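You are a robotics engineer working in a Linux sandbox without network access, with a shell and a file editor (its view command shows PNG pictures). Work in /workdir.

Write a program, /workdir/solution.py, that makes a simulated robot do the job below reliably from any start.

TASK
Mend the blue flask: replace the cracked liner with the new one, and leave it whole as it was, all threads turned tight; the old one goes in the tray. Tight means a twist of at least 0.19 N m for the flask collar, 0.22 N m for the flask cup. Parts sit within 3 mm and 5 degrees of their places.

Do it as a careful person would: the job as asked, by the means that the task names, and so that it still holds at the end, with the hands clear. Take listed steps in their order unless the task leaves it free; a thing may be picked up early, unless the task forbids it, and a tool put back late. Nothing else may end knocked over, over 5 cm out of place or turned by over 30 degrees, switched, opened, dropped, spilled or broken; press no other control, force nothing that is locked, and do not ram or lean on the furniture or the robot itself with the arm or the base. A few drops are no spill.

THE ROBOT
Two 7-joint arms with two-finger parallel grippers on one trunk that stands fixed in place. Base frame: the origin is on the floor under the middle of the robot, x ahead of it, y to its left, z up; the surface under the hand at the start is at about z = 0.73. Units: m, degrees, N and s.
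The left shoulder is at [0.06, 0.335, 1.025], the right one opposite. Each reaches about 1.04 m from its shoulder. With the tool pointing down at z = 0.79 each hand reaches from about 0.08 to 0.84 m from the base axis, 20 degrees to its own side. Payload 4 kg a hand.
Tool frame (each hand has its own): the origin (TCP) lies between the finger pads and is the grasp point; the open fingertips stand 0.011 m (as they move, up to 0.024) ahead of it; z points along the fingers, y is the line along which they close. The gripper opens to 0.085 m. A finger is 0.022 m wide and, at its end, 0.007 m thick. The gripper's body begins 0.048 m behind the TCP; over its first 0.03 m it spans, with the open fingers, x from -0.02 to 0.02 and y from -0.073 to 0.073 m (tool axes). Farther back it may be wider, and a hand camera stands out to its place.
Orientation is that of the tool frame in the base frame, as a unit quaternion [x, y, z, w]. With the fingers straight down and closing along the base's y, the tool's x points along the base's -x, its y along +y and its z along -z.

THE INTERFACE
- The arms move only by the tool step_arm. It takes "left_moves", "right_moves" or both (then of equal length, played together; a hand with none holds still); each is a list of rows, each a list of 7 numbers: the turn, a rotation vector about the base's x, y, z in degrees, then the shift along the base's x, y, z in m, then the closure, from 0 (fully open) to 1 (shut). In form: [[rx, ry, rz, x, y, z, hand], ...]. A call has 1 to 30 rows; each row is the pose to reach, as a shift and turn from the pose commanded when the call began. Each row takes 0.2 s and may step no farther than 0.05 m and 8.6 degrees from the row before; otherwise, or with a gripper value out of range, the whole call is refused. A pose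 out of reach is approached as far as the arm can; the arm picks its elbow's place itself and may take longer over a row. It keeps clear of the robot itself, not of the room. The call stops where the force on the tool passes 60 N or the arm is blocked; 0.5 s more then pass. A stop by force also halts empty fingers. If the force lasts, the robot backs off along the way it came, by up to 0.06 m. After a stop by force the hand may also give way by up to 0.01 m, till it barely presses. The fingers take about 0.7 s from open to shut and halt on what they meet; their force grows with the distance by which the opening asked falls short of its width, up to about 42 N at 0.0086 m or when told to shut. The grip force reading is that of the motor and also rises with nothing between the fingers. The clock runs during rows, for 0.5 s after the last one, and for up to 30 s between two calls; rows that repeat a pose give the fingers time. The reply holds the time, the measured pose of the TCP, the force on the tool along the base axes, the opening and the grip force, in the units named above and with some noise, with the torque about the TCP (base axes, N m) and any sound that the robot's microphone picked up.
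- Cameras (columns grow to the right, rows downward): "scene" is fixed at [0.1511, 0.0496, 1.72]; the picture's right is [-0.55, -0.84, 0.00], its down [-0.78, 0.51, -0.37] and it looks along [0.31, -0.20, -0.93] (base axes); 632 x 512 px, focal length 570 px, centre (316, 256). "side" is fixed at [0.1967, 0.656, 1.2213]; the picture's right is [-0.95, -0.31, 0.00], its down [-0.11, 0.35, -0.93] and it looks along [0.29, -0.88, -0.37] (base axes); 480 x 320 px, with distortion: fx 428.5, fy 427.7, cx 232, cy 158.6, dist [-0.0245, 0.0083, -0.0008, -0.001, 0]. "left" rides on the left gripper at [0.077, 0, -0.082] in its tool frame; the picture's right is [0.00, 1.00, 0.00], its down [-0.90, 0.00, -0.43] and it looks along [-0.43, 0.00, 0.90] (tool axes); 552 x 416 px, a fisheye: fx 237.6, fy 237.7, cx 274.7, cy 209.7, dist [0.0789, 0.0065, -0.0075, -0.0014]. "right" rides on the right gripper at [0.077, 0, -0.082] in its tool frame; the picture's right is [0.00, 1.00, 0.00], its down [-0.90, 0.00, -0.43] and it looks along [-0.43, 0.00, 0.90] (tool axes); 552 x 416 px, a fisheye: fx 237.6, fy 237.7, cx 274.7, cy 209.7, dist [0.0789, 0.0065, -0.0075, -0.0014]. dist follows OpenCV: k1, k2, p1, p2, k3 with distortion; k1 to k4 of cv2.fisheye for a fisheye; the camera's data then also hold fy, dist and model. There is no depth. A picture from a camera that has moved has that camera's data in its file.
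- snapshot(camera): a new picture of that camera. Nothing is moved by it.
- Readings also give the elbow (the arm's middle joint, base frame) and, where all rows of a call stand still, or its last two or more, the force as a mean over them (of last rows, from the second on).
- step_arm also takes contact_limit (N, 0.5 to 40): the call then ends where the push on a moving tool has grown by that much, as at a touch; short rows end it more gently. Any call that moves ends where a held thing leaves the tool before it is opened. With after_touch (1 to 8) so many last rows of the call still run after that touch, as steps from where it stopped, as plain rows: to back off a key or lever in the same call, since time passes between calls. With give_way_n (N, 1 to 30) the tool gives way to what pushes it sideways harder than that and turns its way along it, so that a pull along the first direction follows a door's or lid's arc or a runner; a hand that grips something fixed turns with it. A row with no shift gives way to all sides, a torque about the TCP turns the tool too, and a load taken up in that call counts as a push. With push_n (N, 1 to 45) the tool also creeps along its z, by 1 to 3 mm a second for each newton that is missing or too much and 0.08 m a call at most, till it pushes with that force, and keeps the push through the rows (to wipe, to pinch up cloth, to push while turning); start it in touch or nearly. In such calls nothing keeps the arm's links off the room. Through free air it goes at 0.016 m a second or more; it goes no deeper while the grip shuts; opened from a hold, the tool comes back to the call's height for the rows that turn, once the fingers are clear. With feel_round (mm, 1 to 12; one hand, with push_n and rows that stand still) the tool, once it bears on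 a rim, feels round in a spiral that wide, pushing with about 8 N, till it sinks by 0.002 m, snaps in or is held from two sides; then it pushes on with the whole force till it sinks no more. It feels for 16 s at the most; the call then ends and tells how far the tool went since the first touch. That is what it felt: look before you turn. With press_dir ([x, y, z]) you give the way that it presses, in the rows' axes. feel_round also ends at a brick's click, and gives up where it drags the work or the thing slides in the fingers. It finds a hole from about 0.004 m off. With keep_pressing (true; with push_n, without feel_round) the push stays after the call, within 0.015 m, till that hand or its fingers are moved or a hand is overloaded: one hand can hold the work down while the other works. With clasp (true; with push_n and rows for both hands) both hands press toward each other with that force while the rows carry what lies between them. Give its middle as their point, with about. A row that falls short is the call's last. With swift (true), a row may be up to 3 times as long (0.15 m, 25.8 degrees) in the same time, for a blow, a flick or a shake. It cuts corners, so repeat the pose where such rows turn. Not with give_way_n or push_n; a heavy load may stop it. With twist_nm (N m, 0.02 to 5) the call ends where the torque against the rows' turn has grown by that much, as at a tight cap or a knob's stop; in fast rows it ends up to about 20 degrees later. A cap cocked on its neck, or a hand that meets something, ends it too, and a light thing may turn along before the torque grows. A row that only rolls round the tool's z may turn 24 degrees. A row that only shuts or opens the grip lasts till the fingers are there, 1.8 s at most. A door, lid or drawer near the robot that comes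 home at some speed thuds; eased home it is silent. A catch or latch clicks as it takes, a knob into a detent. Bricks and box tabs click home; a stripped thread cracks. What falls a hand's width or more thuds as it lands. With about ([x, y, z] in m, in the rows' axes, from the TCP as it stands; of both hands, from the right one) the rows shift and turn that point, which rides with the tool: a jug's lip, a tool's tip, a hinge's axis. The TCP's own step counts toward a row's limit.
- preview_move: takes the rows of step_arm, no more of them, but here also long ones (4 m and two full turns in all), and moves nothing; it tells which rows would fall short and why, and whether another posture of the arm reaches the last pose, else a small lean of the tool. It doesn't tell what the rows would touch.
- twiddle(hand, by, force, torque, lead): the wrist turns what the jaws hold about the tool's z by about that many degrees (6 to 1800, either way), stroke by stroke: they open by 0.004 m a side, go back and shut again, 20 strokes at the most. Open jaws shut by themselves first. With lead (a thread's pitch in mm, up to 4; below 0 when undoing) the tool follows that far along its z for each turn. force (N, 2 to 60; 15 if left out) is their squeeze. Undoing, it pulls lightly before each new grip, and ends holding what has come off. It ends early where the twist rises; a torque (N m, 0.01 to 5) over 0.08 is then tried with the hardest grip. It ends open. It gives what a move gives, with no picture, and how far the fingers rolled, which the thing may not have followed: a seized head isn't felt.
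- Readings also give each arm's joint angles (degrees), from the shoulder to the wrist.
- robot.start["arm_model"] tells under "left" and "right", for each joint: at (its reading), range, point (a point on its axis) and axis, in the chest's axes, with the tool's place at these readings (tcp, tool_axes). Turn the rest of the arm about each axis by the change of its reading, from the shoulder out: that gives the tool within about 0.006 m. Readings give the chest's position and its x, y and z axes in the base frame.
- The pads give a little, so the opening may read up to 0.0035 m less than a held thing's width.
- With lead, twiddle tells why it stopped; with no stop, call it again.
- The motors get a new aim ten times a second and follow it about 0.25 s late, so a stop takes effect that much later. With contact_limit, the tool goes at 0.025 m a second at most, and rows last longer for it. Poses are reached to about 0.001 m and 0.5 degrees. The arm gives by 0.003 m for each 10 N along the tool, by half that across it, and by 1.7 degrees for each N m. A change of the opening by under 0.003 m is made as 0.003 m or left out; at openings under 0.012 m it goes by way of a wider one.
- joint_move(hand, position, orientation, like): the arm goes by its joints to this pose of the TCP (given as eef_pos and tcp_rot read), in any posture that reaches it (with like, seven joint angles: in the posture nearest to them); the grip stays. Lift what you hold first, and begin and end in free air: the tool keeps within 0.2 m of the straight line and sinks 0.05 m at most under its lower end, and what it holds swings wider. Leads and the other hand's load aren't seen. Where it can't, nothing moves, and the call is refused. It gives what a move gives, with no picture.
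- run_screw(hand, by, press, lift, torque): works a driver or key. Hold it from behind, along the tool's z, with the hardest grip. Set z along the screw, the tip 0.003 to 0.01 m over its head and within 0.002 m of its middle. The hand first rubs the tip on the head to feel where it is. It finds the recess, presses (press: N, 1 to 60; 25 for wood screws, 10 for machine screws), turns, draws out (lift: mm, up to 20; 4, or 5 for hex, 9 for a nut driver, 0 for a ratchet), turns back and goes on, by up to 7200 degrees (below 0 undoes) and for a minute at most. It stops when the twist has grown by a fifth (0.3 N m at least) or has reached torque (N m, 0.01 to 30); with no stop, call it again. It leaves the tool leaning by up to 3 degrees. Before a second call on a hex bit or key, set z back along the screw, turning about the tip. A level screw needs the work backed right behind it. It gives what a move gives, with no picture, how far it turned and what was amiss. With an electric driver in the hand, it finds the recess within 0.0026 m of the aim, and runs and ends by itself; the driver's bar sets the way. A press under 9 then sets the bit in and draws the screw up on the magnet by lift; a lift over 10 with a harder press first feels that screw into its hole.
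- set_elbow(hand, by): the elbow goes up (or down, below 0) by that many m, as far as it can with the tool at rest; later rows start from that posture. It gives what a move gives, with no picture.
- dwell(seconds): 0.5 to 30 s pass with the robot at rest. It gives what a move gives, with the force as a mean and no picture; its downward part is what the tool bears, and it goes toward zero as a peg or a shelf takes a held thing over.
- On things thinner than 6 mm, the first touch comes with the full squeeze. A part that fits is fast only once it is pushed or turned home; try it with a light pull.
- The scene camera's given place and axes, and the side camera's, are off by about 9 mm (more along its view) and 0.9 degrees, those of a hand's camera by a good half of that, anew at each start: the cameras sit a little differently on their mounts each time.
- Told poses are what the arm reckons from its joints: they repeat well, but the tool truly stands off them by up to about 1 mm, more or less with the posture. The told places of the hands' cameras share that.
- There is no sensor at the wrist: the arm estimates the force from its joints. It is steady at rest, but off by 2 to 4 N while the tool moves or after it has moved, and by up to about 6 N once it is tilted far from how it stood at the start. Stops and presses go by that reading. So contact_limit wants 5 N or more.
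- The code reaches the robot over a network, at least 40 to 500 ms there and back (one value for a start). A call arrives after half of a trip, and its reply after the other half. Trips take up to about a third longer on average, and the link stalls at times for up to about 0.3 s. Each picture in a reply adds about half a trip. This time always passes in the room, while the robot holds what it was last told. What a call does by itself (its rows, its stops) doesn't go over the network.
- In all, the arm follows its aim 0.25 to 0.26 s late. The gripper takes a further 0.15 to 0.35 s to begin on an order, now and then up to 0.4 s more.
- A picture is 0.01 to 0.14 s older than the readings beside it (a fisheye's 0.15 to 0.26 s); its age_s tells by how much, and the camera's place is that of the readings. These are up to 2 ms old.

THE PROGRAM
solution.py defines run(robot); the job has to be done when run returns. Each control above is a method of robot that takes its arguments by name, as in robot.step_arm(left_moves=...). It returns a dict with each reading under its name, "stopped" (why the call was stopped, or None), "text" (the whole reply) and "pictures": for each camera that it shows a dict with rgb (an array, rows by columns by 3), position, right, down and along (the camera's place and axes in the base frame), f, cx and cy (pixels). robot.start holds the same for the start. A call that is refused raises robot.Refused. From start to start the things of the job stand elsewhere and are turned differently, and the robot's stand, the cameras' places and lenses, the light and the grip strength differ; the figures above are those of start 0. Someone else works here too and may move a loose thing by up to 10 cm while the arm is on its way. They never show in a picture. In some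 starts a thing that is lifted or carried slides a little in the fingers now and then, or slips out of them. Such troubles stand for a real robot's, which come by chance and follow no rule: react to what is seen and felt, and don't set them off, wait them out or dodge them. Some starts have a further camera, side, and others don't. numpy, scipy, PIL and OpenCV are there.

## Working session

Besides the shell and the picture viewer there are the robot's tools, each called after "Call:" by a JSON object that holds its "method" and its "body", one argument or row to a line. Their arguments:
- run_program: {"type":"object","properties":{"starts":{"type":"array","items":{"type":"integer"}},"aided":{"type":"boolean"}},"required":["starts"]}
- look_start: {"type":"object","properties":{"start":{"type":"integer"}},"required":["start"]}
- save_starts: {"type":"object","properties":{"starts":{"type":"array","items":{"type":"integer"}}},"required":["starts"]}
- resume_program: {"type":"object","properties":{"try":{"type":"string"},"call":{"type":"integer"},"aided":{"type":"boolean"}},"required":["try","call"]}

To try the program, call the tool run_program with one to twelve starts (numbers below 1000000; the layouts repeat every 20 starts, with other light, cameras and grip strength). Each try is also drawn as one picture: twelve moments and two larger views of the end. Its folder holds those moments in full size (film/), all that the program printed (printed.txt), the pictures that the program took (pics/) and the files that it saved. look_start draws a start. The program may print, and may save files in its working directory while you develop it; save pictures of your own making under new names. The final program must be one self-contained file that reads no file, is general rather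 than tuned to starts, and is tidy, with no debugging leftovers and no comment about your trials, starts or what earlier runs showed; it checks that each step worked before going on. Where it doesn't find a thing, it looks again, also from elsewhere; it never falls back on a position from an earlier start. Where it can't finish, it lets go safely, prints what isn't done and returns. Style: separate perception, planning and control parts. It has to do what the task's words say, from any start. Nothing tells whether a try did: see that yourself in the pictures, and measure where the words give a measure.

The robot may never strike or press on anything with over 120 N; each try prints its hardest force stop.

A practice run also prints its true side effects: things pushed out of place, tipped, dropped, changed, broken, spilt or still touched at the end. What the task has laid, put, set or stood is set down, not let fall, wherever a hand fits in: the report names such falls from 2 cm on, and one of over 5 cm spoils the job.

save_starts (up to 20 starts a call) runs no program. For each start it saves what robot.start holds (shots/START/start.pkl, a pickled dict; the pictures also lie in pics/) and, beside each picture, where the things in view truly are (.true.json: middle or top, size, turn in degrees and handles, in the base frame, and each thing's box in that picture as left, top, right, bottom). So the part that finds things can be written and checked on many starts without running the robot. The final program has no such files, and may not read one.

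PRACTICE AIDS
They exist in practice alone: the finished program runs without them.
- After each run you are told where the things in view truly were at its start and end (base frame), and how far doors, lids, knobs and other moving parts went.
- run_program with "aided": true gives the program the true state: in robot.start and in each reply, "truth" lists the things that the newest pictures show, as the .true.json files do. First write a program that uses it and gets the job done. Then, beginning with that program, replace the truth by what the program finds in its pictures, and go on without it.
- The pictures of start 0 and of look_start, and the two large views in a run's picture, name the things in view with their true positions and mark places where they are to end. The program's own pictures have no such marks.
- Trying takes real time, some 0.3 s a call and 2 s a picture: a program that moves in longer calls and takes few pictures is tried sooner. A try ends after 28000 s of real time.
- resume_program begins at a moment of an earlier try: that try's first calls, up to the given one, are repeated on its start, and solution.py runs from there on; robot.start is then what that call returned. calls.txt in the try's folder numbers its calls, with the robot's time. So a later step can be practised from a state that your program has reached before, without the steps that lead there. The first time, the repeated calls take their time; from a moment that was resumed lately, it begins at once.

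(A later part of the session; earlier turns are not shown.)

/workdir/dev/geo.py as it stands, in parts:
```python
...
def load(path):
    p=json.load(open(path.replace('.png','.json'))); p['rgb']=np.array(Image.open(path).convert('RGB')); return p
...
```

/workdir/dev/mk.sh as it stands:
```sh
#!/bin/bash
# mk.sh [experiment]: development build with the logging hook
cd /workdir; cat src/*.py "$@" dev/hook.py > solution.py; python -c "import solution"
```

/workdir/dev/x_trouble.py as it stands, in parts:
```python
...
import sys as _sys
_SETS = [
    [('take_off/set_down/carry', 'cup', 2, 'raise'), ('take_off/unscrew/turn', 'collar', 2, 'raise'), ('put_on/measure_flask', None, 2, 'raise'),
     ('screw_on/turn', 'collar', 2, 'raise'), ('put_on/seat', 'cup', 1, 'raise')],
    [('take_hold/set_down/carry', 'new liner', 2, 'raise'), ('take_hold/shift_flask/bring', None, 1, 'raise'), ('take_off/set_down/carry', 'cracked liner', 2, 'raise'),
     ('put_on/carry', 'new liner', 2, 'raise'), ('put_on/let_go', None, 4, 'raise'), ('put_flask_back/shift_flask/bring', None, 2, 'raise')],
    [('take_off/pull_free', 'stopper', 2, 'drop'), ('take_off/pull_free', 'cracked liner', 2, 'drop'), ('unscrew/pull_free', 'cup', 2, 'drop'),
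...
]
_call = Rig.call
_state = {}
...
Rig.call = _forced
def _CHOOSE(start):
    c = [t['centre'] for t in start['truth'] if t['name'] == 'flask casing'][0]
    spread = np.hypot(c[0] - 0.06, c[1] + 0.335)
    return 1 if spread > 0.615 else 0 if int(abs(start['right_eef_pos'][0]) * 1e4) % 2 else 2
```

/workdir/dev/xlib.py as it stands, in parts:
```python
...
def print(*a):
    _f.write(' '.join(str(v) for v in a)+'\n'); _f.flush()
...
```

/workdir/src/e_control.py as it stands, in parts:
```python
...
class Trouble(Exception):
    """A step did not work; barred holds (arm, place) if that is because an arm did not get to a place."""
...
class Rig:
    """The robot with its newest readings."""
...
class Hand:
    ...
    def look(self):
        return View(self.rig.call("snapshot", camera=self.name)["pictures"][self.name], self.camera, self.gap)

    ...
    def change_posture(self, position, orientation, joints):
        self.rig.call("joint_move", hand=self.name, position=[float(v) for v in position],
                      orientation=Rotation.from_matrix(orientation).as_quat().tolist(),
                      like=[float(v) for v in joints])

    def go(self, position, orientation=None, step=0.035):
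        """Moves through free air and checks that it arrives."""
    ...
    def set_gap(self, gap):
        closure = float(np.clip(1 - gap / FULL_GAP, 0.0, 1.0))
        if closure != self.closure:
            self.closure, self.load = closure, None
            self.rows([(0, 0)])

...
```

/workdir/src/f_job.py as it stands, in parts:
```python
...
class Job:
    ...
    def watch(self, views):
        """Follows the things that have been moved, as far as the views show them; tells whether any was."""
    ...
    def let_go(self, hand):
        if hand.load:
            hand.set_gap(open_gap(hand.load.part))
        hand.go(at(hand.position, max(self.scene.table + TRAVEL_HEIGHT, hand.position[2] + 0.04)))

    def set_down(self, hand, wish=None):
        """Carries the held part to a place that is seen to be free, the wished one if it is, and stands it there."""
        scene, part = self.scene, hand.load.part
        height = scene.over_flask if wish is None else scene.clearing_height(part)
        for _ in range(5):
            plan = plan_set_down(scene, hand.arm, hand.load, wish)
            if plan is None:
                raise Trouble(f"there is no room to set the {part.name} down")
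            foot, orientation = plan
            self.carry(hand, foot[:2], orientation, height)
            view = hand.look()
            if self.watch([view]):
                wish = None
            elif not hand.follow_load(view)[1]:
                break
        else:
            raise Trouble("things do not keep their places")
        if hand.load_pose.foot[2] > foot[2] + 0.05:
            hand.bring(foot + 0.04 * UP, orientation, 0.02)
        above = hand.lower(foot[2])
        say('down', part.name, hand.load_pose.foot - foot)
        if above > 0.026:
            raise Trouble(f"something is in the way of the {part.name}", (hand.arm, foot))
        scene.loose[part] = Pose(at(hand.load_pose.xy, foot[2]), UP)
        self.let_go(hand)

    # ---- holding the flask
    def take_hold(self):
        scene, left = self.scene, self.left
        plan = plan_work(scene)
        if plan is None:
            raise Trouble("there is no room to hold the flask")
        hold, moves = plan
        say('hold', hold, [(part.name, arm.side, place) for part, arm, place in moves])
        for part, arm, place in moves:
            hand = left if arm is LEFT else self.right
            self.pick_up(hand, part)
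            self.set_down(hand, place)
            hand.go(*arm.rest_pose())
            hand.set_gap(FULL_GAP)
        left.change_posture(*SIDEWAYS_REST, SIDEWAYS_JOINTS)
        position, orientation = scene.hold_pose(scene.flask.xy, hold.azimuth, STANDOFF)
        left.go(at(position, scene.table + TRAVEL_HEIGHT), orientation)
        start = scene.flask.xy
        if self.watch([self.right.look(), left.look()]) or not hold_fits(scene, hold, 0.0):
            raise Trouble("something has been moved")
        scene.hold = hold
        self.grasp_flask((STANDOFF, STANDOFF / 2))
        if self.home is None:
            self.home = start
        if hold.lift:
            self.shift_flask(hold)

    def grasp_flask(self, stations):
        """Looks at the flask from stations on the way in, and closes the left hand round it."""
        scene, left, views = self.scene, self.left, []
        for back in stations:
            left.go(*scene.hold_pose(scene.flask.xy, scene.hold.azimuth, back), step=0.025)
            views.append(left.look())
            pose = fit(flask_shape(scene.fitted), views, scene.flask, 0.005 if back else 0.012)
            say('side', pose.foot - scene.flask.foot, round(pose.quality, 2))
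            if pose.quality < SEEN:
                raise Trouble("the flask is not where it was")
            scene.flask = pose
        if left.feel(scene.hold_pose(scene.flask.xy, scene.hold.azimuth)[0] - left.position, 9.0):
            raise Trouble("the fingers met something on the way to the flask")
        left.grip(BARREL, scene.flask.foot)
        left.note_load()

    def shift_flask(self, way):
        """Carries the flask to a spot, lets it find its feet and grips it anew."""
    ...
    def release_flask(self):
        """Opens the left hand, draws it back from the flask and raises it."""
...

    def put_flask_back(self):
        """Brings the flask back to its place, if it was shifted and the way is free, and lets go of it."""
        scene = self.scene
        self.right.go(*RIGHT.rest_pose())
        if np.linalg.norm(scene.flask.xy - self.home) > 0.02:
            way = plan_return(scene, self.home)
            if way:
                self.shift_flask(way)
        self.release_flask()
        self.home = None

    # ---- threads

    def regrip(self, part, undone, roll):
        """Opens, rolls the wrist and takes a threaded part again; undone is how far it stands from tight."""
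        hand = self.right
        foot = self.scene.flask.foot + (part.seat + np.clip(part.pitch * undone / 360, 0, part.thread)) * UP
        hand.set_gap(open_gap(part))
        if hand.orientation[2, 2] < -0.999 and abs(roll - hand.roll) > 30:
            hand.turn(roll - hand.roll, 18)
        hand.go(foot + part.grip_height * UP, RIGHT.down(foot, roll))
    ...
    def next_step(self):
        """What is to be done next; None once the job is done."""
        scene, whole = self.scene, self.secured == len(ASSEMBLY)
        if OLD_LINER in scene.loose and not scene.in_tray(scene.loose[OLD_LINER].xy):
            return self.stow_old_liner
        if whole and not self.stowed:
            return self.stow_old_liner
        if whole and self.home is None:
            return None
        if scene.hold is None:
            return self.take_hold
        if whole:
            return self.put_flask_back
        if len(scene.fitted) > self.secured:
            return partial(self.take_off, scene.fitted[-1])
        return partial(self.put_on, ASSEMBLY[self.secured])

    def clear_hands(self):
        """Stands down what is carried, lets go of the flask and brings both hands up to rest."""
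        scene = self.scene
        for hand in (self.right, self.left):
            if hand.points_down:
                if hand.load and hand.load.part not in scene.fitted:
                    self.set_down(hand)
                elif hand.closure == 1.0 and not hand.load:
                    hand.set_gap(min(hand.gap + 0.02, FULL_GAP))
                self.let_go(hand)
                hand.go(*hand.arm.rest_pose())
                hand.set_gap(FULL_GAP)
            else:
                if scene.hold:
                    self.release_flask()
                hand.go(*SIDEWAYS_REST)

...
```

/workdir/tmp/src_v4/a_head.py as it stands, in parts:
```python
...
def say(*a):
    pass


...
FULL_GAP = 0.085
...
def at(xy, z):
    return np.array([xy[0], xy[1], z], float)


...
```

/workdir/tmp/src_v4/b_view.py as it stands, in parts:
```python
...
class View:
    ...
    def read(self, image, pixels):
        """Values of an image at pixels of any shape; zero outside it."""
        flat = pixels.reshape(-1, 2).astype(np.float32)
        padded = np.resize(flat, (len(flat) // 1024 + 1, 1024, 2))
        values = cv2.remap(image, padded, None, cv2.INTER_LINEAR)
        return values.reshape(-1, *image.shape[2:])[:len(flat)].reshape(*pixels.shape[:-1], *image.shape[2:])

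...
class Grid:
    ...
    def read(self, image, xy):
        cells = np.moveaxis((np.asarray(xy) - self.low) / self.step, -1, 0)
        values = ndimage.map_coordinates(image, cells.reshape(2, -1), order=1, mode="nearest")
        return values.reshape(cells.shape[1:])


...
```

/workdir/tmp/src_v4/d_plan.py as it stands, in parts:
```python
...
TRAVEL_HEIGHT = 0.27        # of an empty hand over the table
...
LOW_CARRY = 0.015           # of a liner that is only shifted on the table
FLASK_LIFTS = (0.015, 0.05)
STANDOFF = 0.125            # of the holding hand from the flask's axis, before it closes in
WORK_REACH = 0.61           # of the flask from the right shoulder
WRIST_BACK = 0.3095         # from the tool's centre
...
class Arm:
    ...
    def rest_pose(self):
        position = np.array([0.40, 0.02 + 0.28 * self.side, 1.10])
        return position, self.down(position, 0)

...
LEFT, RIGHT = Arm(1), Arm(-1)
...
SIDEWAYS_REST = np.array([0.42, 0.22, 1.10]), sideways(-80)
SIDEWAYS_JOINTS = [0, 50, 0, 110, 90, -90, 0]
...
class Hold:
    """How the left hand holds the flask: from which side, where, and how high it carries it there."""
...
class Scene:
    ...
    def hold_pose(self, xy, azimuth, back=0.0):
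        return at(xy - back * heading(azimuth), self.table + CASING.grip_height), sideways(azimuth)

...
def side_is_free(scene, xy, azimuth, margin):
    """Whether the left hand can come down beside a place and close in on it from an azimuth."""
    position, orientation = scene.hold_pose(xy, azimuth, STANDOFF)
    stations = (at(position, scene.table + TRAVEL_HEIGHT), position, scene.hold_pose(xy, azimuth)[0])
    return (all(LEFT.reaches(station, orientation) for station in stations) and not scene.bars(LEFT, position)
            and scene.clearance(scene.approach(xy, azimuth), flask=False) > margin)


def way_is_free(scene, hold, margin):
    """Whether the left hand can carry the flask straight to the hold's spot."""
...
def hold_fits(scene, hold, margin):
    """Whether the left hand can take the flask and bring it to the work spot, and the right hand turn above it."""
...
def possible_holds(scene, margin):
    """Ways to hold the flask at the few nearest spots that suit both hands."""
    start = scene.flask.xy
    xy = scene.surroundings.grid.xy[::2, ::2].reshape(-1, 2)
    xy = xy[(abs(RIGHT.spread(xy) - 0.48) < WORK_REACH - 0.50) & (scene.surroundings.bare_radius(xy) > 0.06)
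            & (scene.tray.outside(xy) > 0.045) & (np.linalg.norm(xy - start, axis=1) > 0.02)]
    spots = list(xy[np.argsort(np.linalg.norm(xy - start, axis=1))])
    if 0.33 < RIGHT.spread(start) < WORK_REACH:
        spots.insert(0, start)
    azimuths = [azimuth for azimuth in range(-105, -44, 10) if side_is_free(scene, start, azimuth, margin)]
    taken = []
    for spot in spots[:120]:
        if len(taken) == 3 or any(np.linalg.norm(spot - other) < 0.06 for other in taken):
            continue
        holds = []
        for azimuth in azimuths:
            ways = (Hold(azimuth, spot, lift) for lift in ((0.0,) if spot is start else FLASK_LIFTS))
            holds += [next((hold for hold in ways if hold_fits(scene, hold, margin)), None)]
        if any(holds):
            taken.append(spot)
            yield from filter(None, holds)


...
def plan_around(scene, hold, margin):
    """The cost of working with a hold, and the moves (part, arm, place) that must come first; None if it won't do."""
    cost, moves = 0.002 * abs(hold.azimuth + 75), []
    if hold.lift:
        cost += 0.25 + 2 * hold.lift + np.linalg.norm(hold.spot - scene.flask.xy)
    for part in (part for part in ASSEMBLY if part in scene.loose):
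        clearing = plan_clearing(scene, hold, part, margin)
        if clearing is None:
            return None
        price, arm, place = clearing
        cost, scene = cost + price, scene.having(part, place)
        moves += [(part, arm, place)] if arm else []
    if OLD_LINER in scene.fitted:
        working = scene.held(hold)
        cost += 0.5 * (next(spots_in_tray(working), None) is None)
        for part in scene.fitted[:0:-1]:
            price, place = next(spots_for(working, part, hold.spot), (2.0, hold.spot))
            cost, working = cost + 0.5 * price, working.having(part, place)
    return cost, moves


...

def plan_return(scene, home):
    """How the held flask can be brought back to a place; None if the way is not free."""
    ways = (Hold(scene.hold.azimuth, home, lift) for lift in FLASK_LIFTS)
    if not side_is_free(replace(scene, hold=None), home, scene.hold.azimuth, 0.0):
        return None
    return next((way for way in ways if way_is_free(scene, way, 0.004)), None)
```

View /workdir/runs/035_start318/film.png

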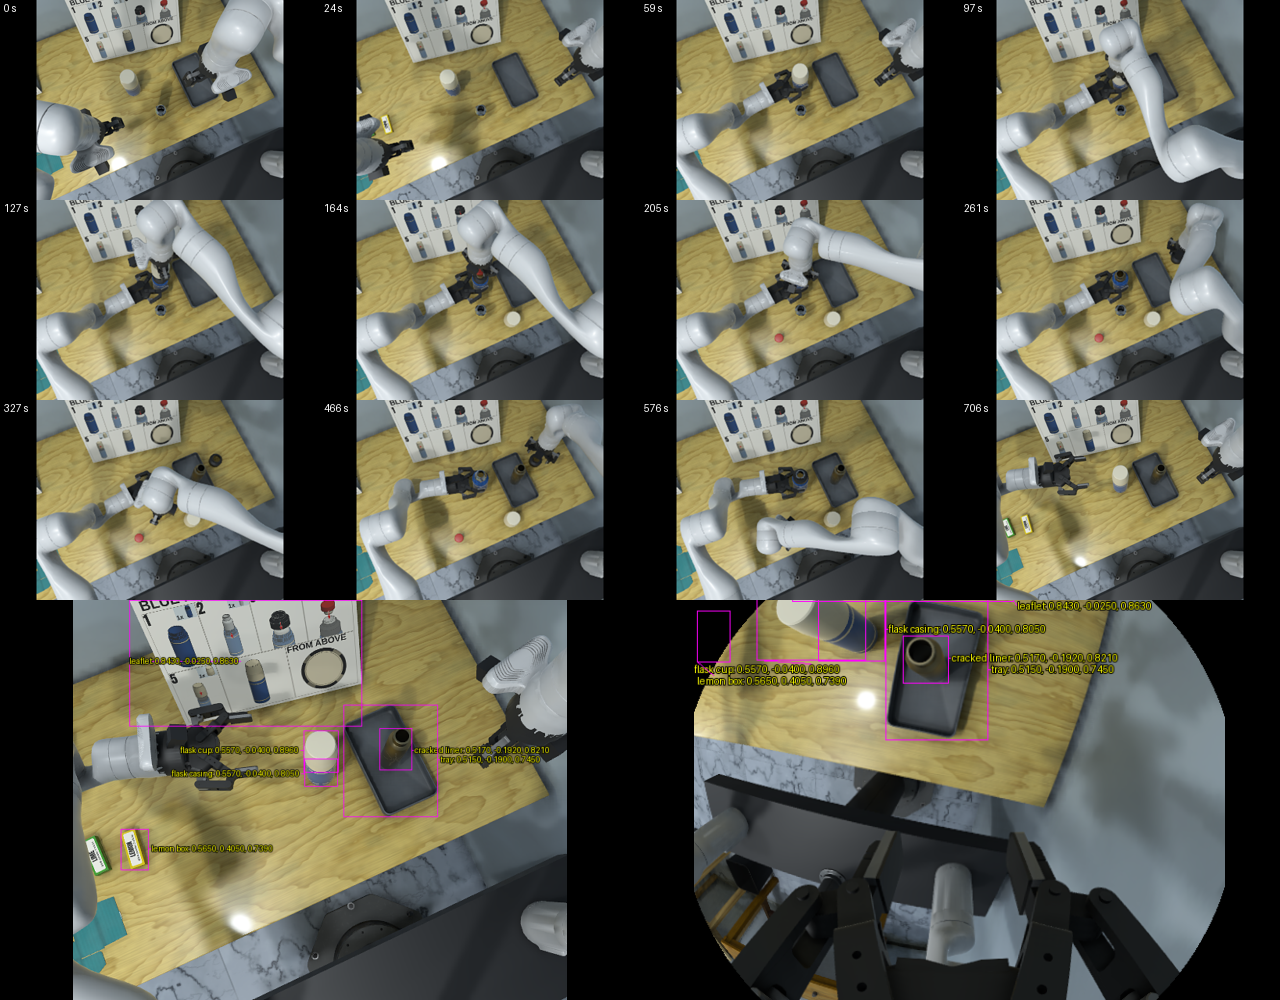

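View /workdir/runs/035_start314/film.png

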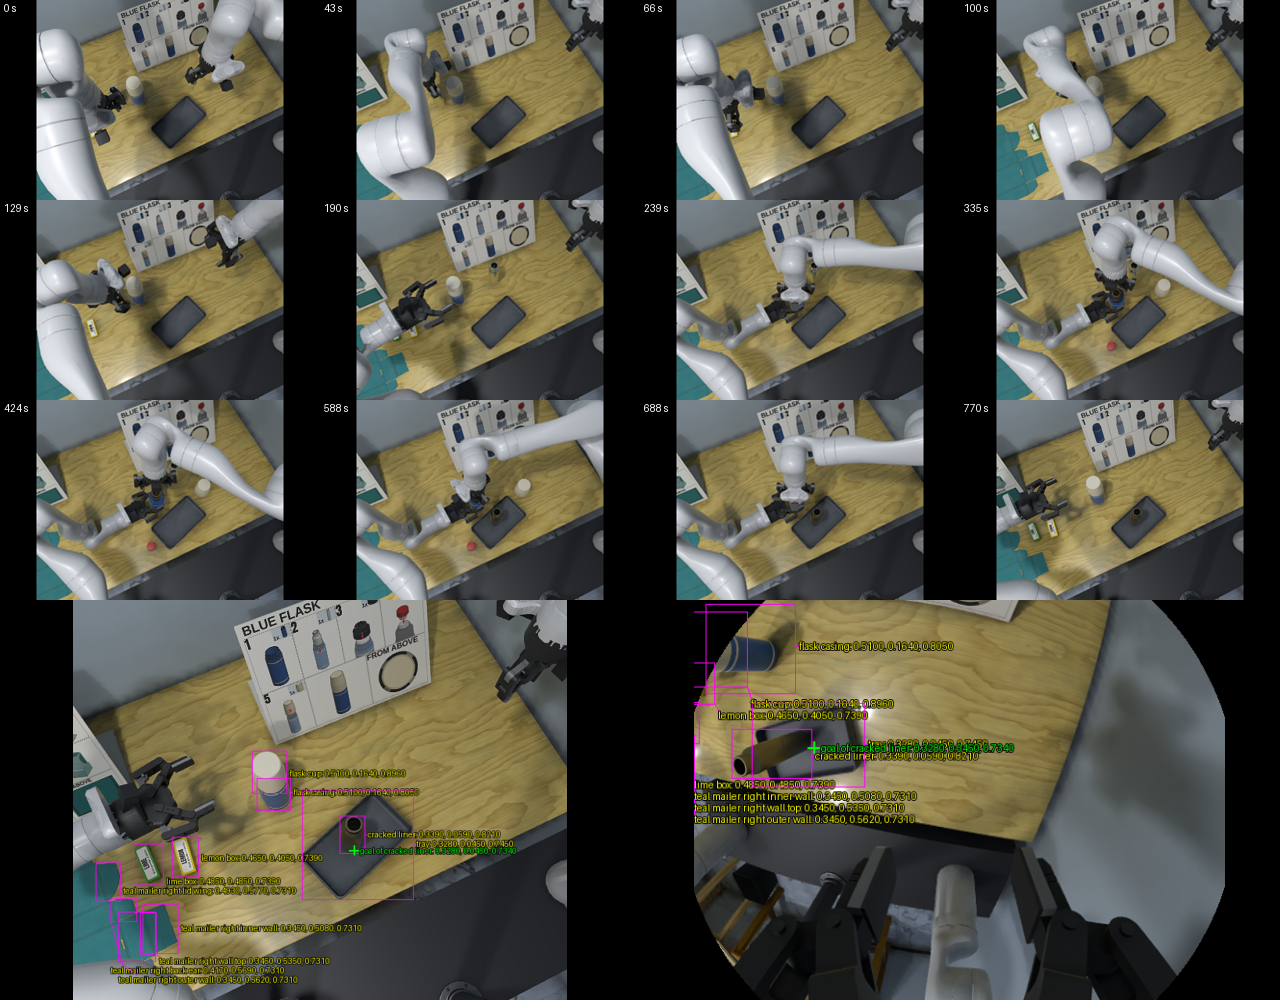

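```bash
cd /workdir; cp -r src tmp/src_v5; python - <<'EOF'
p='src/f_job.py'; s=open(p).read()
old=s[s.index("        left.change_posture(*SIDEWAYS_REST, SIDEWAYS_JOINTS)\n"):s.index("    def grasp_flask(self, stations):")]
new='''        if not hold_fits(scene, hold, 0.0):
            raise Trouble("something stands in the way of the hold")
        start = scene.flask.xy
        self.reach_for_flask(hold)
        if self.home is None:
            self.home = start
        if hold.lift:
            self.shift_flask(hold)

    def reach_for_flask(self, hold):
        """Brings the left hand beside the flask and, if nothing has been moved meanwhile, grips it."""
        scene, left = self.scene, self.left
        if left.points_down:
            left.change_posture(*SIDEWAYS_REST, SIDEWAYS_JOINTS)
        position, orientation = scene.hold_pose(scene.flask.xy, hold.azimuth, STANDOFF)
        left.go(at(position, scene.table + TRAVEL_HEIGHT), orientation)
        if self.watch([self.right.look(), left.look()]):
            raise Trouble("something has been moved")
        scene.hold = hold
        self.grasp_flask((STANDOFF, STANDOFF / 2))

'''
s=s.replace(old,new)
old=s[s.index("    def put_flask_back(self):"):s.index("    # ---- threads")]
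new='''    def put_flask_back(self):
        """Brings the flask back to its place if it was shifted, with another hold if need be, and lets go of it."""
        scene = self.scene
        self.right.go(*RIGHT.rest_pose())
        if np.linalg.norm(scene.flask.xy - self.home) > 0.02:
            way = plan_return(scene, self.home)
            say('return', way, scene.hold)
            if way is None:
                print("The flask stays where it was worked on: the way back to its place is not free.")
            else:
                if scene.hold and scene.hold.azimuth != way.azimuth:
                    self.release_flask()
                if scene.hold is None:
                    self.reach_for_flask(way)
                self.shift_flask(way)
        if scene.hold:
            self.release_flask()
        self.home = None

'''
s=s.replace(old,new)
old=s[s.index("        if whole and self.home is None:\n"):s.index("        if len(scene.fitted) > self.secured:")]
new='''        if whole:
            return None if self.home is None else self.put_flask_back
        if scene.hold is None:
            return self.take_hold
'''
s=s.replace(old,new)
old=s[s.index("        for hand in (self.right, self.left):\n            if hand.points_down:"):s.index("                self.let_go(hand)\n                hand.go(*hand.arm.rest_pose())")]
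new='''        for hand in (self.right, self.left):
            if hand.closure == 1.0 and not hand.load:
                hand.set_gap(min(hand.gap + 0.02, FULL_GAP))
        for hand in (self.right, self.left):
            if hand.points_down:
                if hand.load and hand.load.part not in scene.fitted:
                    self.set_down(hand)
'''
s=s.replace(old,new)
open(p,'w').write(s)

p='src/d_plan.py'; s=open(p).read()
s=s.replace("FLASK_LIFTS = (0.015, 0.05)\n","FLASK_LIFTS = (0.015, 0.05)\nHOLD_AZIMUTHS = range(-105, -44, 10)\n")
s=s.replace("for azimuth in range(-105, -44, 10) if","for azimuth in HOLD_AZIMUTHS if")
old=s[s.index("def plan_return(scene, home):"):]
new='''def plan_return(scene, home):
    """How the flask can be brought back to a place, at best as it is held now; None if no way is free."""
    released, now = replace(scene, hold=None), scene.hold.azimuth if scene.hold else -75
    for azimuth in sorted(HOLD_AZIMUTHS, key=lambda azimuth: abs(azimuth - now)):
        ends = [home] if scene.hold and azimuth == now else [home, scene.flask.xy]
        if all(side_is_free(released, xy, azimuth, 0.002) for xy in ends):
            for lift in FLASK_LIFTS:
                if way_is_free(scene, Hold(azimuth, home, lift), 0.004):
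                    return Hold(azimuth, home, lift)
    return None
'''
s=s.replace(old,new); open(p,'w').write(s)
EOF
grep -n "def take_hold" -A24 src/f_job.py; grep -n "def next_step" -A40 src/f_job.py; dev/mk.sh
```

```text
206:    def take_hold(self):
207-        scene, left = self.scene, self.left
208-        plan = plan_work(scene)
209-        if plan is None:
210-            raise Trouble("there is no room to hold the flask")
211-        hold, moves = plan
212-        say('hold', hold, [(part.name, arm.side, place) for part, arm, place in moves])
213-        for part, arm, place in moves:
214-            hand = left if arm is LEFT else self.right
215-            self.pick_up(hand, part)
216-            self.set_down(hand, place)
217-            hand.go(*arm.rest_pose())
218-            hand.set_gap(FULL_GAP)
219-        if not hold_fits(scene, hold, 0.0):
220-            raise Trouble("something stands in the way of the hold")
221-        start = scene.flask.xy
222-        self.reach_for_flask(hold)
223-        if self.home is None:
224-            self.home = start
225-        if hold.lift:
226-            self.shift_flask(hold)
227-
228-    def reach_for_flask(self, hold):
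229-        """Brings the left hand beside the flask and, if nothing has been moved meanwhile, grips it."""
230-        scene, left = self.scene, self.left
447:    def next_step(self):
448-        """What is to be done next; None once the job is done."""
449-        scene, whole = self.scene, self.secured == len(ASSEMBLY)
450-        if OLD_LINER in scene.loose and not scene.in_tray(scene.loose[OLD_LINER].xy):
451-            return self.stow_old_liner
452-        if whole and not self.stowed:
453-            return self.stow_old_liner
454-        if whole:
455-            return None if self.home is None else self.put_flask_back
456-        if scene.hold is None:
457-            return self.take_hold
458-        if len(scene.fitted) > self.secured:
459-            return partial(self.take_off, scene.fitted[-1])
460-        return partial(self.put_on, ASSEMBLY[self.secured])
461-
462-    def clear_hands(self):
463-        """Stands down what is carried, lets go of the flask and brings both hands up to rest."""
464-        scene = self.scene
465-        for hand in (self.right, self.left):
466-            if hand.closure == 1.0 and not hand.load:
467-                hand.set_gap(min(hand.gap + 0.02, FULL_GAP))
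468-        for hand in (self.right, self.left):
469-            if hand.points_down:
470-                if hand.load and hand.load.part not in scene.fitted:
471-                    self.set_down(hand)
472-                self.let_go(hand)
473-                hand.go(*hand.arm.rest_pose())
474-                hand.set_gap(FULL_GAP)
475-            else:
476-                if scene.hold:
477-                    self.release_flask()
478-                hand.go(*SIDEWAYS_REST)
479-
480-    def give_up(self):
481-        """Lets go of everything as gently as it can, and tells what is not done."""
482-        scene = self.scene
483-        for hand in (self.right, self.left) if scene else ():
484-            with suppress(Trouble):
485-                if hand.points_down and hand.load and hand.load.part not in scene.fitted:
486-                    hand.lower(scene.table)
487-                    self.let_go(hand)
```

```bash
cd /workdir; python - <<'EOF'
p='src/d_plan.py'; s=open(p).read()
old=s[s.index("def plan_return(scene, home):"):]
new='''def plan_return(scene, home):
    """How the flask can be brought back to a place, at best as it is held now; None if no way is free."""
    released = replace(scene, hold=None)
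    azimuths = [azimuth for azimuth in sorted(HOLD_AZIMUTHS, key=lambda azimuth: abs(azimuth - BEST_AZIMUTH))
                if all(side_is_free(released, xy, azimuth, 0.004) for xy in (home, scene.flask.xy))]
    if scene.hold and side_is_free(released, home, scene.hold.azimuth, 0.0):
        azimuths.insert(0, scene.hold.azimuth)
    say('azimuths', azimuths)
    ways = (Hold(azimuth, home, lift) for azimuth in azimuths for lift in FLASK_LIFTS)
    return next((way for way in ways if way_is_free(scene, way, 0.004)), None)
'''
s=s.replace(old,new)
s=s.replace("HOLD_AZIMUTHS = range(-105, -44, 10)\n","HOLD_AZIMUTHS, BEST_AZIMUTH = range(-105, -44, 10), -75\n")
s=s.replace("0.002 * abs(hold.azimuth + 75)","0.002 * abs(hold.azimuth - BEST_AZIMUTH)")
open(p,'w').write(s)
EOF
dev/mk.sh
```

```text
(no output)
```

Call:
{"method": "run_program", "body": {
  "starts": [318,314],
  "aided": true
}}

```text
start 318: the program ran to its end; ended at 628 s after 351 calls; force stops 0; side effects: none; picture: runs/036_start318/film.png
truly, at the start (base frame, m): flask casing middle [0.593, 0.078, 0.805], turned -109.0 degrees; new liner middle [0.436, 0.014, 0.817], turned 150.0 degrees; flask cup middle [0.593, 0.078, 0.896], turned -109.0 degrees; tray top [0.515, -0.19, 0.734], turned -90.0 degrees; tray middle [0.515, -0.19, 0.745], turned -90.0 degrees
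truly, at the end (base frame, m): flask casing middle [0.591, 0.079, 0.805], turned -121.0 degrees; new liner middle [0.591, 0.079, 0.825], turned 19.0 degrees; flask cup middle [0.591, 0.079, 0.896], turned -42.0 degrees; cracked liner middle [0.518, -0.192, 0.821], turned -26.0 degrees; lemon box middle [0.565, 0.405, 0.739], turned -4.0 degrees; lime box middle [0.585, 0.485, 0.739], turned 3.0 degrees; tray middle [0.515, -0.19, 0.745], turned -90.0 degrees; leaflet middle [0.843, -0.025, 0.863], turned -100.0 degrees; teal mailer right inner wall middle [0.445, 0.508, 0.731], turned to -0.0 degrees (shut 90.0, open 0.0); teal mailer right wall top middle [0.445, 0.535, 0.731], turned to -0.0 degrees (shut 90.0, open 0.0)
truly, parts that move: teal mailer right inner wall turns from 90 (shut) to 0 (open) degrees: -0 at the start, -0 to -0 on the way, -0 at the end; teal mailer right wall top turns from 90 (shut) to 0 (open) degrees: -0 at the start, -0 to -0 on the way, -0 at the end; teal mailer right back ear turns from 90 (shut) to 0 (open) degrees: 0 at the start, 0 to 0 on the way, 0 at the end; teal mailer right outer wall turns from 90 (shut) to 0 (open) degrees: -0 at the start, -0 to -0 on the way, -0 at the end; teal mailer right front ear turns from 90 (shut) to 0 (open) degrees: -0 at the start, -0 to -0 on the way, -0 at the end
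Done: the flask is mended and the cracked liner is in the tray.

start 314: the program ran to its end; ended at 657 s after 361 calls; force stops 0; side effects: none; picture: runs/036_start314/film.png
truly, at the start (base frame, m): flask casing middle [0.51, 0.164, 0.805], turned -94.0 degrees; new liner middle [0.527, 0.247, 0.817], turned 124.0 degrees; flask cup middle [0.51, 0.164, 0.896], turned -94.0 degrees; tray top [0.328, 0.045, 0.734], turned 18.0 degrees; tray middle [0.328, 0.045, 0.745], turned 18.0 degrees; leaflet middle [0.722, -0.097, 0.863], turned -91.0 degrees
truly, at the end (base frame, m): flask casing middle [0.511, 0.162, 0.805], turned -99.0 degrees; new liner middle [0.51, 0.162, 0.825], turned -71.0 degrees; flask cup middle [0.511, 0.162, 0.896], turned 0.0 degrees; cracked liner middle [0.329, 0.046, 0.821], turned 10.0 degrees; tray top [0.328, 0.045, 0.734], turned 18.0 degrees; lemon box middle [0.465, 0.405, 0.739], turned -4.0 degrees; lime box middle [0.485, 0.485, 0.739], turned 3.0 degrees; teal mailer right inner wall middle [0.345, 0.508, 0.731], turned to -0.0 degrees (shut 90.0, open 0.0); tray middle [0.328, 0.045, 0.745], turned 18.0 degrees; teal mailer right lid wing middle [0.493, 0.577, 0.731], turned to 0.0 degrees (shut 90.0, open 0.0); teal mailer right wall top middle [0.345, 0.535, 0.731], turned to -0.0 degrees (shut 90.0, open 0.0); teal mailer right back ear middle [0.417, 0.569, 0.731], turned to 0.0 degrees (shut 90.0, open 0.0); teal mailer right outer wall middle [0.345, 0.562, 0.731], turned to -0.0 degrees (shut 90.0, open 0.0)
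truly, parts that move: teal mailer right inner wall turns from 90 (shut) to 0 (open) degrees: -0 at the start, -0 to -0 on the way, -0 at the end; teal mailer right wall top turns from 90 (shut) to 0 (open) degrees: -0 at the start, -0 to -0 on the way, -0 at the end; teal mailer right lid wing turns from 90 (shut) to 0 (open) degrees: 0 at the start, 0 to 0 on the way, 0 at the end; teal mailer right back ear turns from 90 (shut) to 0 (open) degrees: 0 at the start, 0 to 0 on the way, 0 at the end; teal mailer right outer wall turns from 90 (shut) to 0 (open) degrees: -0 at the start, -0 to -0 on the way, -0 at the end; teal mailer right front ear turns from 90 (shut) to 0 (open) degrees: -0 at the start, -0 to -0 on the way, -0 at the end; teal mailer lid turns from 90 (shut) to 0 (open) degrees: -0 at the start, -0 to -0 on the way, -0 at the end; teal mailer tuck flap turns from 90 (shut) to 0 (open) degrees: -0 at the start, -0 to -0 on the way, -0 at the end
Done: the flask is mended and the cracked liner is in the tray.
```

```bash
cd /workdir; python - <<'EOF'
s=open('dev/x_trouble.py').read()
i=s.index('_SETS = ['); j=s.index('_call = Rig.call')
s=s[:i]+'''_SETS = [
    [('put_on/pick_up/note_load', 'new liner', 1, 'liftdrop')],
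    [('put_on/pick_up/note_load', 'new liner', 1, 'liftdrop'), ('put_flask_back/shift_flask/bring', None, 1, 'raise')],
]
'''+s[j:s.index('def _CHOOSE')]+'''def _CHOOSE(start):
    c = [t['centre'] for t in start['truth'] if t['name'] == 'flask casing'][0]
    return 0 if abs(c[1] - 0.078) < 0.003 else 1
'''
open('dev/x_back.py','w').write(s)
EOF
dev/mk.sh dev/x_back.py
```

```text
(no output)
```

Call:
{"method": "run_program", "body": {
  "starts": [318,304,311,317],
  "aided": true
}}

```text
start 318: the program ran to its end; ended at 744 s after 422 calls; force stops 0; side effects: none; picture: runs/037_start318/film.png
truly, at the start (base frame, m): flask casing middle [0.593, 0.078, 0.805], turned -109.0 degrees; new liner middle [0.436, 0.014, 0.817], turned 150.0 degrees; flask cup middle [0.593, 0.078, 0.896], turned -109.0 degrees; tray top [0.515, -0.19, 0.734], turned -90.0 degrees; tray middle [0.515, -0.19, 0.745], turned -90.0 degrees
truly, at the end (base frame, m): flask casing middle [0.593, 0.077, 0.805], turned -120.0 degrees; new liner middle [0.593, 0.077, 0.825], turned 20.0 degrees; flask cup middle [0.593, 0.077, 0.896], turned -20.0 degrees; cracked liner middle [0.518, -0.192, 0.821], turned 99.0 degrees; lemon box middle [0.565, 0.405, 0.739], turned -4.0 degrees; tray middle [0.515, -0.19, 0.745], turned -90.0 degrees; leaflet middle [0.843, -0.025, 0.863], turned -100.0 degrees; teal mailer right inner wall middle [0.445, 0.508, 0.731], turned to -0.0 degrees (shut 90.0, open 0.0); teal mailer right wall top middle [0.445, 0.535, 0.731], turned to -0.0 degrees (shut 90.0, open 0.0)
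truly, parts that move: teal mailer right inner wall turns from 90 (shut) to 0 (open) degrees: -0 at the start, -0 to -0 on the way, -0 at the end; teal mailer right wall top turns from 90 (shut) to 0 (open) degrees: -0 at the start, -0 to -0 on the way, -0 at the end; teal mailer right back ear turns from 90 (shut) to 0 (open) degrees: 0 at the start, 0 to 0 on the way, 0 at the end; teal mailer right outer wall turns from 90 (shut) to 0 (open) degrees: -0 at the start, -0 to -0 on the way, -0 at the end; teal mailer right front ear turns from 90 (shut) to 0 (open) degrees: -0 at the start, -0 to -0 on the way, -0 at the end
Trouble: the new liner has slipped out of the right hand.
Done: the flask is mended and the cracked liner is in the tray.

start 304: the program ran to its end; ended at 908 s after 475 calls; force stops 0; side effects: none; picture: runs/037_start304/film.png
truly, at the start (base frame, m): flask casing middle [0.604, 0.167, 0.805], turned -80.0 degrees; new liner middle [0.696, 0.273, 0.817], turned -92.0 degrees; flask cup middle [0.604, 0.167, 0.896], turned -80.0 degrees; tray top [0.477, -0.038, 0.734], turned -168.0 degrees; tray middle [0.477, -0.038, 0.745], turned -168.0 degrees; lemon box middle [0.565, 0.405, 0.739], turned -4.0 degrees; lime box middle [0.585, 0.485, 0.739], turned 3.0 degrees; teal mailer right inner wall middle [0.445, 0.508, 0.731], turned to -0.0 degrees (shut 90.0, open 0.0); teal mailer right wall top middle [0.445, 0.535, 0.731], turned to -0.0 degrees (shut 90.0, open 0.0); teal mailer right outer wall middle [0.445, 0.562, 0.731], turned to -0.0 degrees (shut 90.0, open 0.0)
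truly, at the end (base frame, m): flask casing middle [0.604, 0.165, 0.805], turned -87.0 degrees; new liner middle [0.604, 0.166, 0.825], turned 128.0 degrees; flask cup middle [0.604, 0.165, 0.896], turned 7.0 degrees; cracked liner middle [0.476, -0.04, 0.821], turned -13.0 degrees; tray top [0.477, -0.038, 0.734], turned -168.0 degrees; lemon box middle [0.565, 0.405, 0.739], turned -4.0 degrees; lime box middle [0.585, 0.485, 0.739], turned 3.0 degrees; teal mailer right inner wall middle [0.445, 0.508, 0.731], turned to -0.0 degrees (shut 90.0, open 0.0); teal mailer right wall top middle [0.445, 0.535, 0.731], turned to -0.0 degrees (shut 90.0, open 0.0); teal mailer right lid wing middle [0.593, 0.577, 0.731], turned to 0.0 degrees (shut 90.0, open 0.0); teal mailer right outer wall middle [0.445, 0.562, 0.731], turned to -0.0 degrees (shut 90.0, open 0.0); tray middle [0.477, -0.038, 0.745], turned -168.0 degrees; teal mailer right front ear middle [0.373, 0.569, 0.731], turned to -0.0 degrees (shut 90.0, open 0.0)
truly, parts that move: teal mailer right inner wall turns from 90 (shut) to 0 (open) degrees: -0 at the start, -0 to -0 on the way, -0 at the end; teal mailer right wall top turns from 90 (shut) to 0 (open) degrees: -0 at the start, -0 to -0 on the way, -0 at the end; teal mailer right outer wall turns from 90 (shut) to 0 (open) degrees: -0 at the start, -0 to -0 on the way, -0 at the end; teal mailer right lid wing turns from 90 (shut) to 0 (open) degrees: 0 at the start, 0 to 0 on the way, 0 at the end; teal mailer right back ear turns from 90 (shut) to 0 (open) degrees: 0 at the start, 0 to 0 on the way, 0 at the end; teal mailer tuck flap turns from 90 (shut) to 0 (open) degrees: -0 at the start, -0 to -0 on the way, -0 at the end; teal mailer lid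 turns from 90 (shut) to 0 (open) degrees: -0 at the start, -0 to -0 on the way, -0 at the end; teal mailer right front ear turns from 90 (shut) to 0 (open) degrees: -0 at the start, -0 to -0 on the way, -0 at the end
Trouble: the new liner has slipped out of the right hand.
Trouble: forced.
Done: the flask is mended and the cracked liner is in the tray.

start 311: the program ran to its end; ended at 980 s after 453 calls; force stops 0; side effects: none; picture: runs/037_start311/film.png
truly, at the start (base frame, m): flask casing middle [0.618, 0.045, 0.805], turned -73.0 degrees; new liner middle [0.496, 0.075, 0.817], turned 47.0 degrees; flask cup middle [0.618, 0.045, 0.896], turned -73.0 degrees; tray top [0.515, -0.19, 0.734], turned -90.0 degrees; tray middle [0.515, -0.19, 0.745], turned -90.0 degrees
truly, at the end (base frame, m): flask casing middle [0.62, 0.046, 0.805], turned -77.0 degrees; new liner middle [0.619, 0.045, 0.825], turned -88.0 degrees; flask cup middle [0.62, 0.046, 0.896], turned 13.0 degrees; cracked liner middle [0.517, -0.192, 0.821], turned 119.0 degrees; tray top [0.515, -0.19, 0.734], turned -90.0 degrees; leaflet middle [0.847, 0.014, 0.863], turned -95.0 degrees; lemon box middle [0.565, 0.405, 0.739], turned -4.0 degrees; tray middle [0.515, -0.19, 0.745], turned -90.0 degrees; lime box middle [0.585, 0.485, 0.739], turned 3.0 degrees
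truly, parts that move: teal mailer right inner wall turns from 90 (shut) to 0 (open) degrees: -0 at the start, -0 to -0 on the way, -0 at the end; teal mailer right wall top turns from 90 (shut) to 0 (open) degrees: -0 at the start, -0 to -0 on the way, -0 at the end; teal mailer right outer wall turns from 90 (shut) to 0 (open) degrees: -0 at the start, -0 to -0 on the way, -0 at the end; teal mailer right front ear turns from 90 (shut) to 0 (open) degrees: -0 at the start, -0 to -0 on the way, -0 at the end; teal mailer right back ear turns from 90 (shut) to 0 (open) degrees: 0 at the start, 0 to 0 on the way, 0 at the end
Trouble: the new liner has slipped out of the right hand.
Trouble: forced.
Done: the flask is mended and the cracked liner is in the tray.

start 317: the program ran to its end; ended at 827 s after 453 calls; force stops 0; side effects: none; picture: runs/037_start317/film.png
truly, at the start (base frame, m): flask casing middle [0.594, 0.086, 0.805], turned -73.0 degrees; new liner middle [0.478, 0.119, 0.817], turned 102.0 degrees; flask cup middle [0.594, 0.086, 0.896], turned -73.0 degrees; tray top [0.515, -0.19, 0.734], turned -90.0 degrees
truly, at the end (base frame, m): flask casing middle [0.591, 0.084, 0.805], turned -77.0 degrees; new liner middle [0.592, 0.084, 0.825], turned -21.0 degrees; flask cup middle [0.591, 0.084, 0.896], turned 15.0 degrees; cracked liner middle [0.516, -0.189, 0.821], turned 3.0 degrees; tray top [0.515, -0.19, 0.734], turned -90.0 degrees; lemon box middle [0.565, 0.405, 0.739], turned -4.0 degrees; lime box middle [0.585, 0.485, 0.739], turned 3.0 degrees; tray middle [0.515, -0.19, 0.745], turned -90.0 degrees; leaflet middle [0.844, -0.02, 0.863], turned -82.0 degrees; teal mailer right inner wall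 middle [0.445, 0.508, 0.731], turned to -0.0 degrees (shut 90.0, open 0.0)
truly, parts that move: teal mailer right inner wall turns from 90 (shut) to 0 (open) degrees: -0 at the start, -0 to -0 on the way, -0 at the end; teal mailer right wall top turns from 90 (shut) to 0 (open) degrees: -0 at the start, -0 to -0 on the way, -0 at the end; teal mailer right front ear turns from 90 (shut) to 0 (open) degrees: -0 at the start, -0 to -0 on the way, -0 at the end; teal mailer right outer wall turns from 90 (shut) to 0 (open) degrees: -0 at the start, -0 to -0 on the way, -0 at the end; teal mailer right back ear turns from 90 (shut) to 0 (open) degrees: 0 at the start, 0 to 0 on the way, 0 at the end
Trouble: the new liner has slipped out of the right hand.
Trouble: forced.
Done: the flask is mended and the cracked liner is in the tray.
```

```bash
cd /workdir; for s in 318 304 311 317; do echo == $s; python dev/show.py 037_start$s | grep -E "hold|return|azimuths|TROUBLE" | cut -c1-210; done; python dev/t20.py 037 | cut -c1-200; python dev/t20.py 036 | cut -c1-200; python dev/jumps.py 037_ 036_ | cut -c1-170 | head -40
```

```text
== 318
18 24s hold Hold(azimuth=-85, spot=array([ 0.56, -0.04]), lift=0.015) []
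173 327s TROUBLE the new liner has slipped out of the right hand
199 375s hold Hold(azimuth=-105, spot=array([ 0.5584, -0.0404]), lift=0.0) []
397 710s azimuths [-75, -85, -65, -95]
397 710s return Hold(azimuth=-75, spot=array([0.592 , 0.0774]), lift=0.015) Hold(azimuth=-105, spot=array([ 0.5584, -0.0404]), lift=0.0)
== 304
18 27s hold Hold(azimuth=-75, spot=array([0.36, 0.16]), lift=0.015) [('new liner', 1, array([0.36, 0.  ]))]
191 386s TROUBLE the new liner has slipped out of the right hand
217 436s hold Hold(azimuth=-75, spot=array([0.3596, 0.1606]), lift=0.0) []
417 801s azimuths [-75, -75, -85]
417 801s return Hold(azimuth=-75, spot=array([0.604, 0.166]), lift=0.015) Hold(azimuth=-75, spot=array([0.3596, 0.1606]), lift=0.0)
418 803s TROUBLE forced
452 865s azimuths [-75, -85]
452 865s return Hold(azimuth=-75, spot=array([0.604, 0.166]), lift=0.015) None
== 311
18 31s hold Hold(azimuth=-95, spot=array([ 0.58, -0.06]), lift=0.015) [('new liner', 1, array([0.46, 0.02]))]
189 411s TROUBLE the new liner has slipped out of the right hand
215 469s hold Hold(azimuth=-95, spot=array([ 0.58  , -0.0596]), lift=0.0) []
395 861s azimuths [-95, -75, -85, -65, -95, -55]
395 861s return Hold(azimuth=-95, spot=array([0.6183, 0.0451]), lift=0.015) Hold(azimuth=-95, spot=array([ 0.58  , -0.0596]), lift=0.0)
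396 862s TROUBLE forced
430 932s azimuths [-75, -85, -65, -95, -55]
430 932s return Hold(azimuth=-75, spot=array([0.6183, 0.0451]), lift=0.015) None
== 317
18 27s hold Hold(azimuth=-95, spot=array([0.52, 0.02]), lift=0.015) [('new liner', 1, array([0.4, 0.1]))]
187 343s TROUBLE the new liner has slipped out of the right hand
213 391s hold Hold(azimuth=-95, spot=array([0.5208, 0.0216]), lift=0.0) []
395 731s azimuths [-95, -75, -85, -65, -95]
395 731s return Hold(azimuth=-95, spot=array([0.592 , 0.0851]), lift=0.015) Hold(azimuth=-95, spot=array([0.5208, 0.0216]), lift=0.0)
396 732s TROUBLE forced
430 789s azimuths [-75, -85, -65, -95]
430 789s return Hold(azimuth=-75, spot=array([0.592 , 0.0851]), lift=0.015) None
304 collar T-6 38(-715) 34(-716) 33(-718) 35(-719) 30(-721) 43(-722) 57(-722) z 0.887
304 cup T-6 38(-541) 70(-541) 104(-540) z 0.896
311 collar T-9 20(-719) 14(-720) 48(-720) 39(-720) 27(-721) 15(-720) 57(-720) z 0.887
311 cup T-6 43(-534) 45(-536) 42(-537) 44(-539) 40(-540) 74(-540) 80(-540) z 0.896
317 collar T-3 51(-720) 96(-720) z 0.887
317 cup T-4 44(-533) 31(-535) 35(-536) 37(-538) 39(-539) 46(-541) 87(-541) z 0.896
318 collar T-7 32(-716) 28(-718) 27(-719) 24(-721) 49(-721) 56(-721) 66(-721) z 0.887
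318 cup T-5 17(-534) 40(-535) 44(-537) 34(-538) 44(-540) 52(-541) 88(-542) z 0.896
314 collar T-5 22(-715) 38(-716) 45(-718) 38(-719) 46(-720) 91(-720) z 0.887
314 cup T-4 41(-534) 7(-535) 34(-537) 13(-538) 22(-540) 56(-542) 87(-542) z 0.896
318 collar T-6 46(-714) 41(-716) 47(-718) 41(-719) 43(-720) 67(-720) 59(-721) z 0.887
318 cup T-8 41(-529) 39(-531) 41(-532) 49(-534) 53(-535) 8(-540) 62(-541) z 0.896
036_start314 elbow y -0.346
  31 take_hold/set_down/carry SLIDE new liner [-0.     0.001  0.005]
  166 take_off/set_down/carry SLIDE cracked liner [-0.     0.001  0.006]
036_start318 elbow y -0.346
  250 put_on/pick_up/locate JUMP flask stopper [0.381 0.14  0.745] -> [0.346 0.084 0.745] tilt 0
037_start304 elbow y -0.3519
037_start311 elbow y -0.3522
037_start317 elbow y -0.351
037_start318 elbow y -0.3461
  255 put_on/carry/bring SLIDE flask collar [-0.     0.001  0.006]
```

```bash
cd /workdir; python dev/final.py; python -c "import solution"; cp solution.py tmp/final_v2.py; cp -r src tmp/src_v6; grep -nE "truth|open\(|say|_Spy|FORCED" solution.py
```

```text
1760 lines
```

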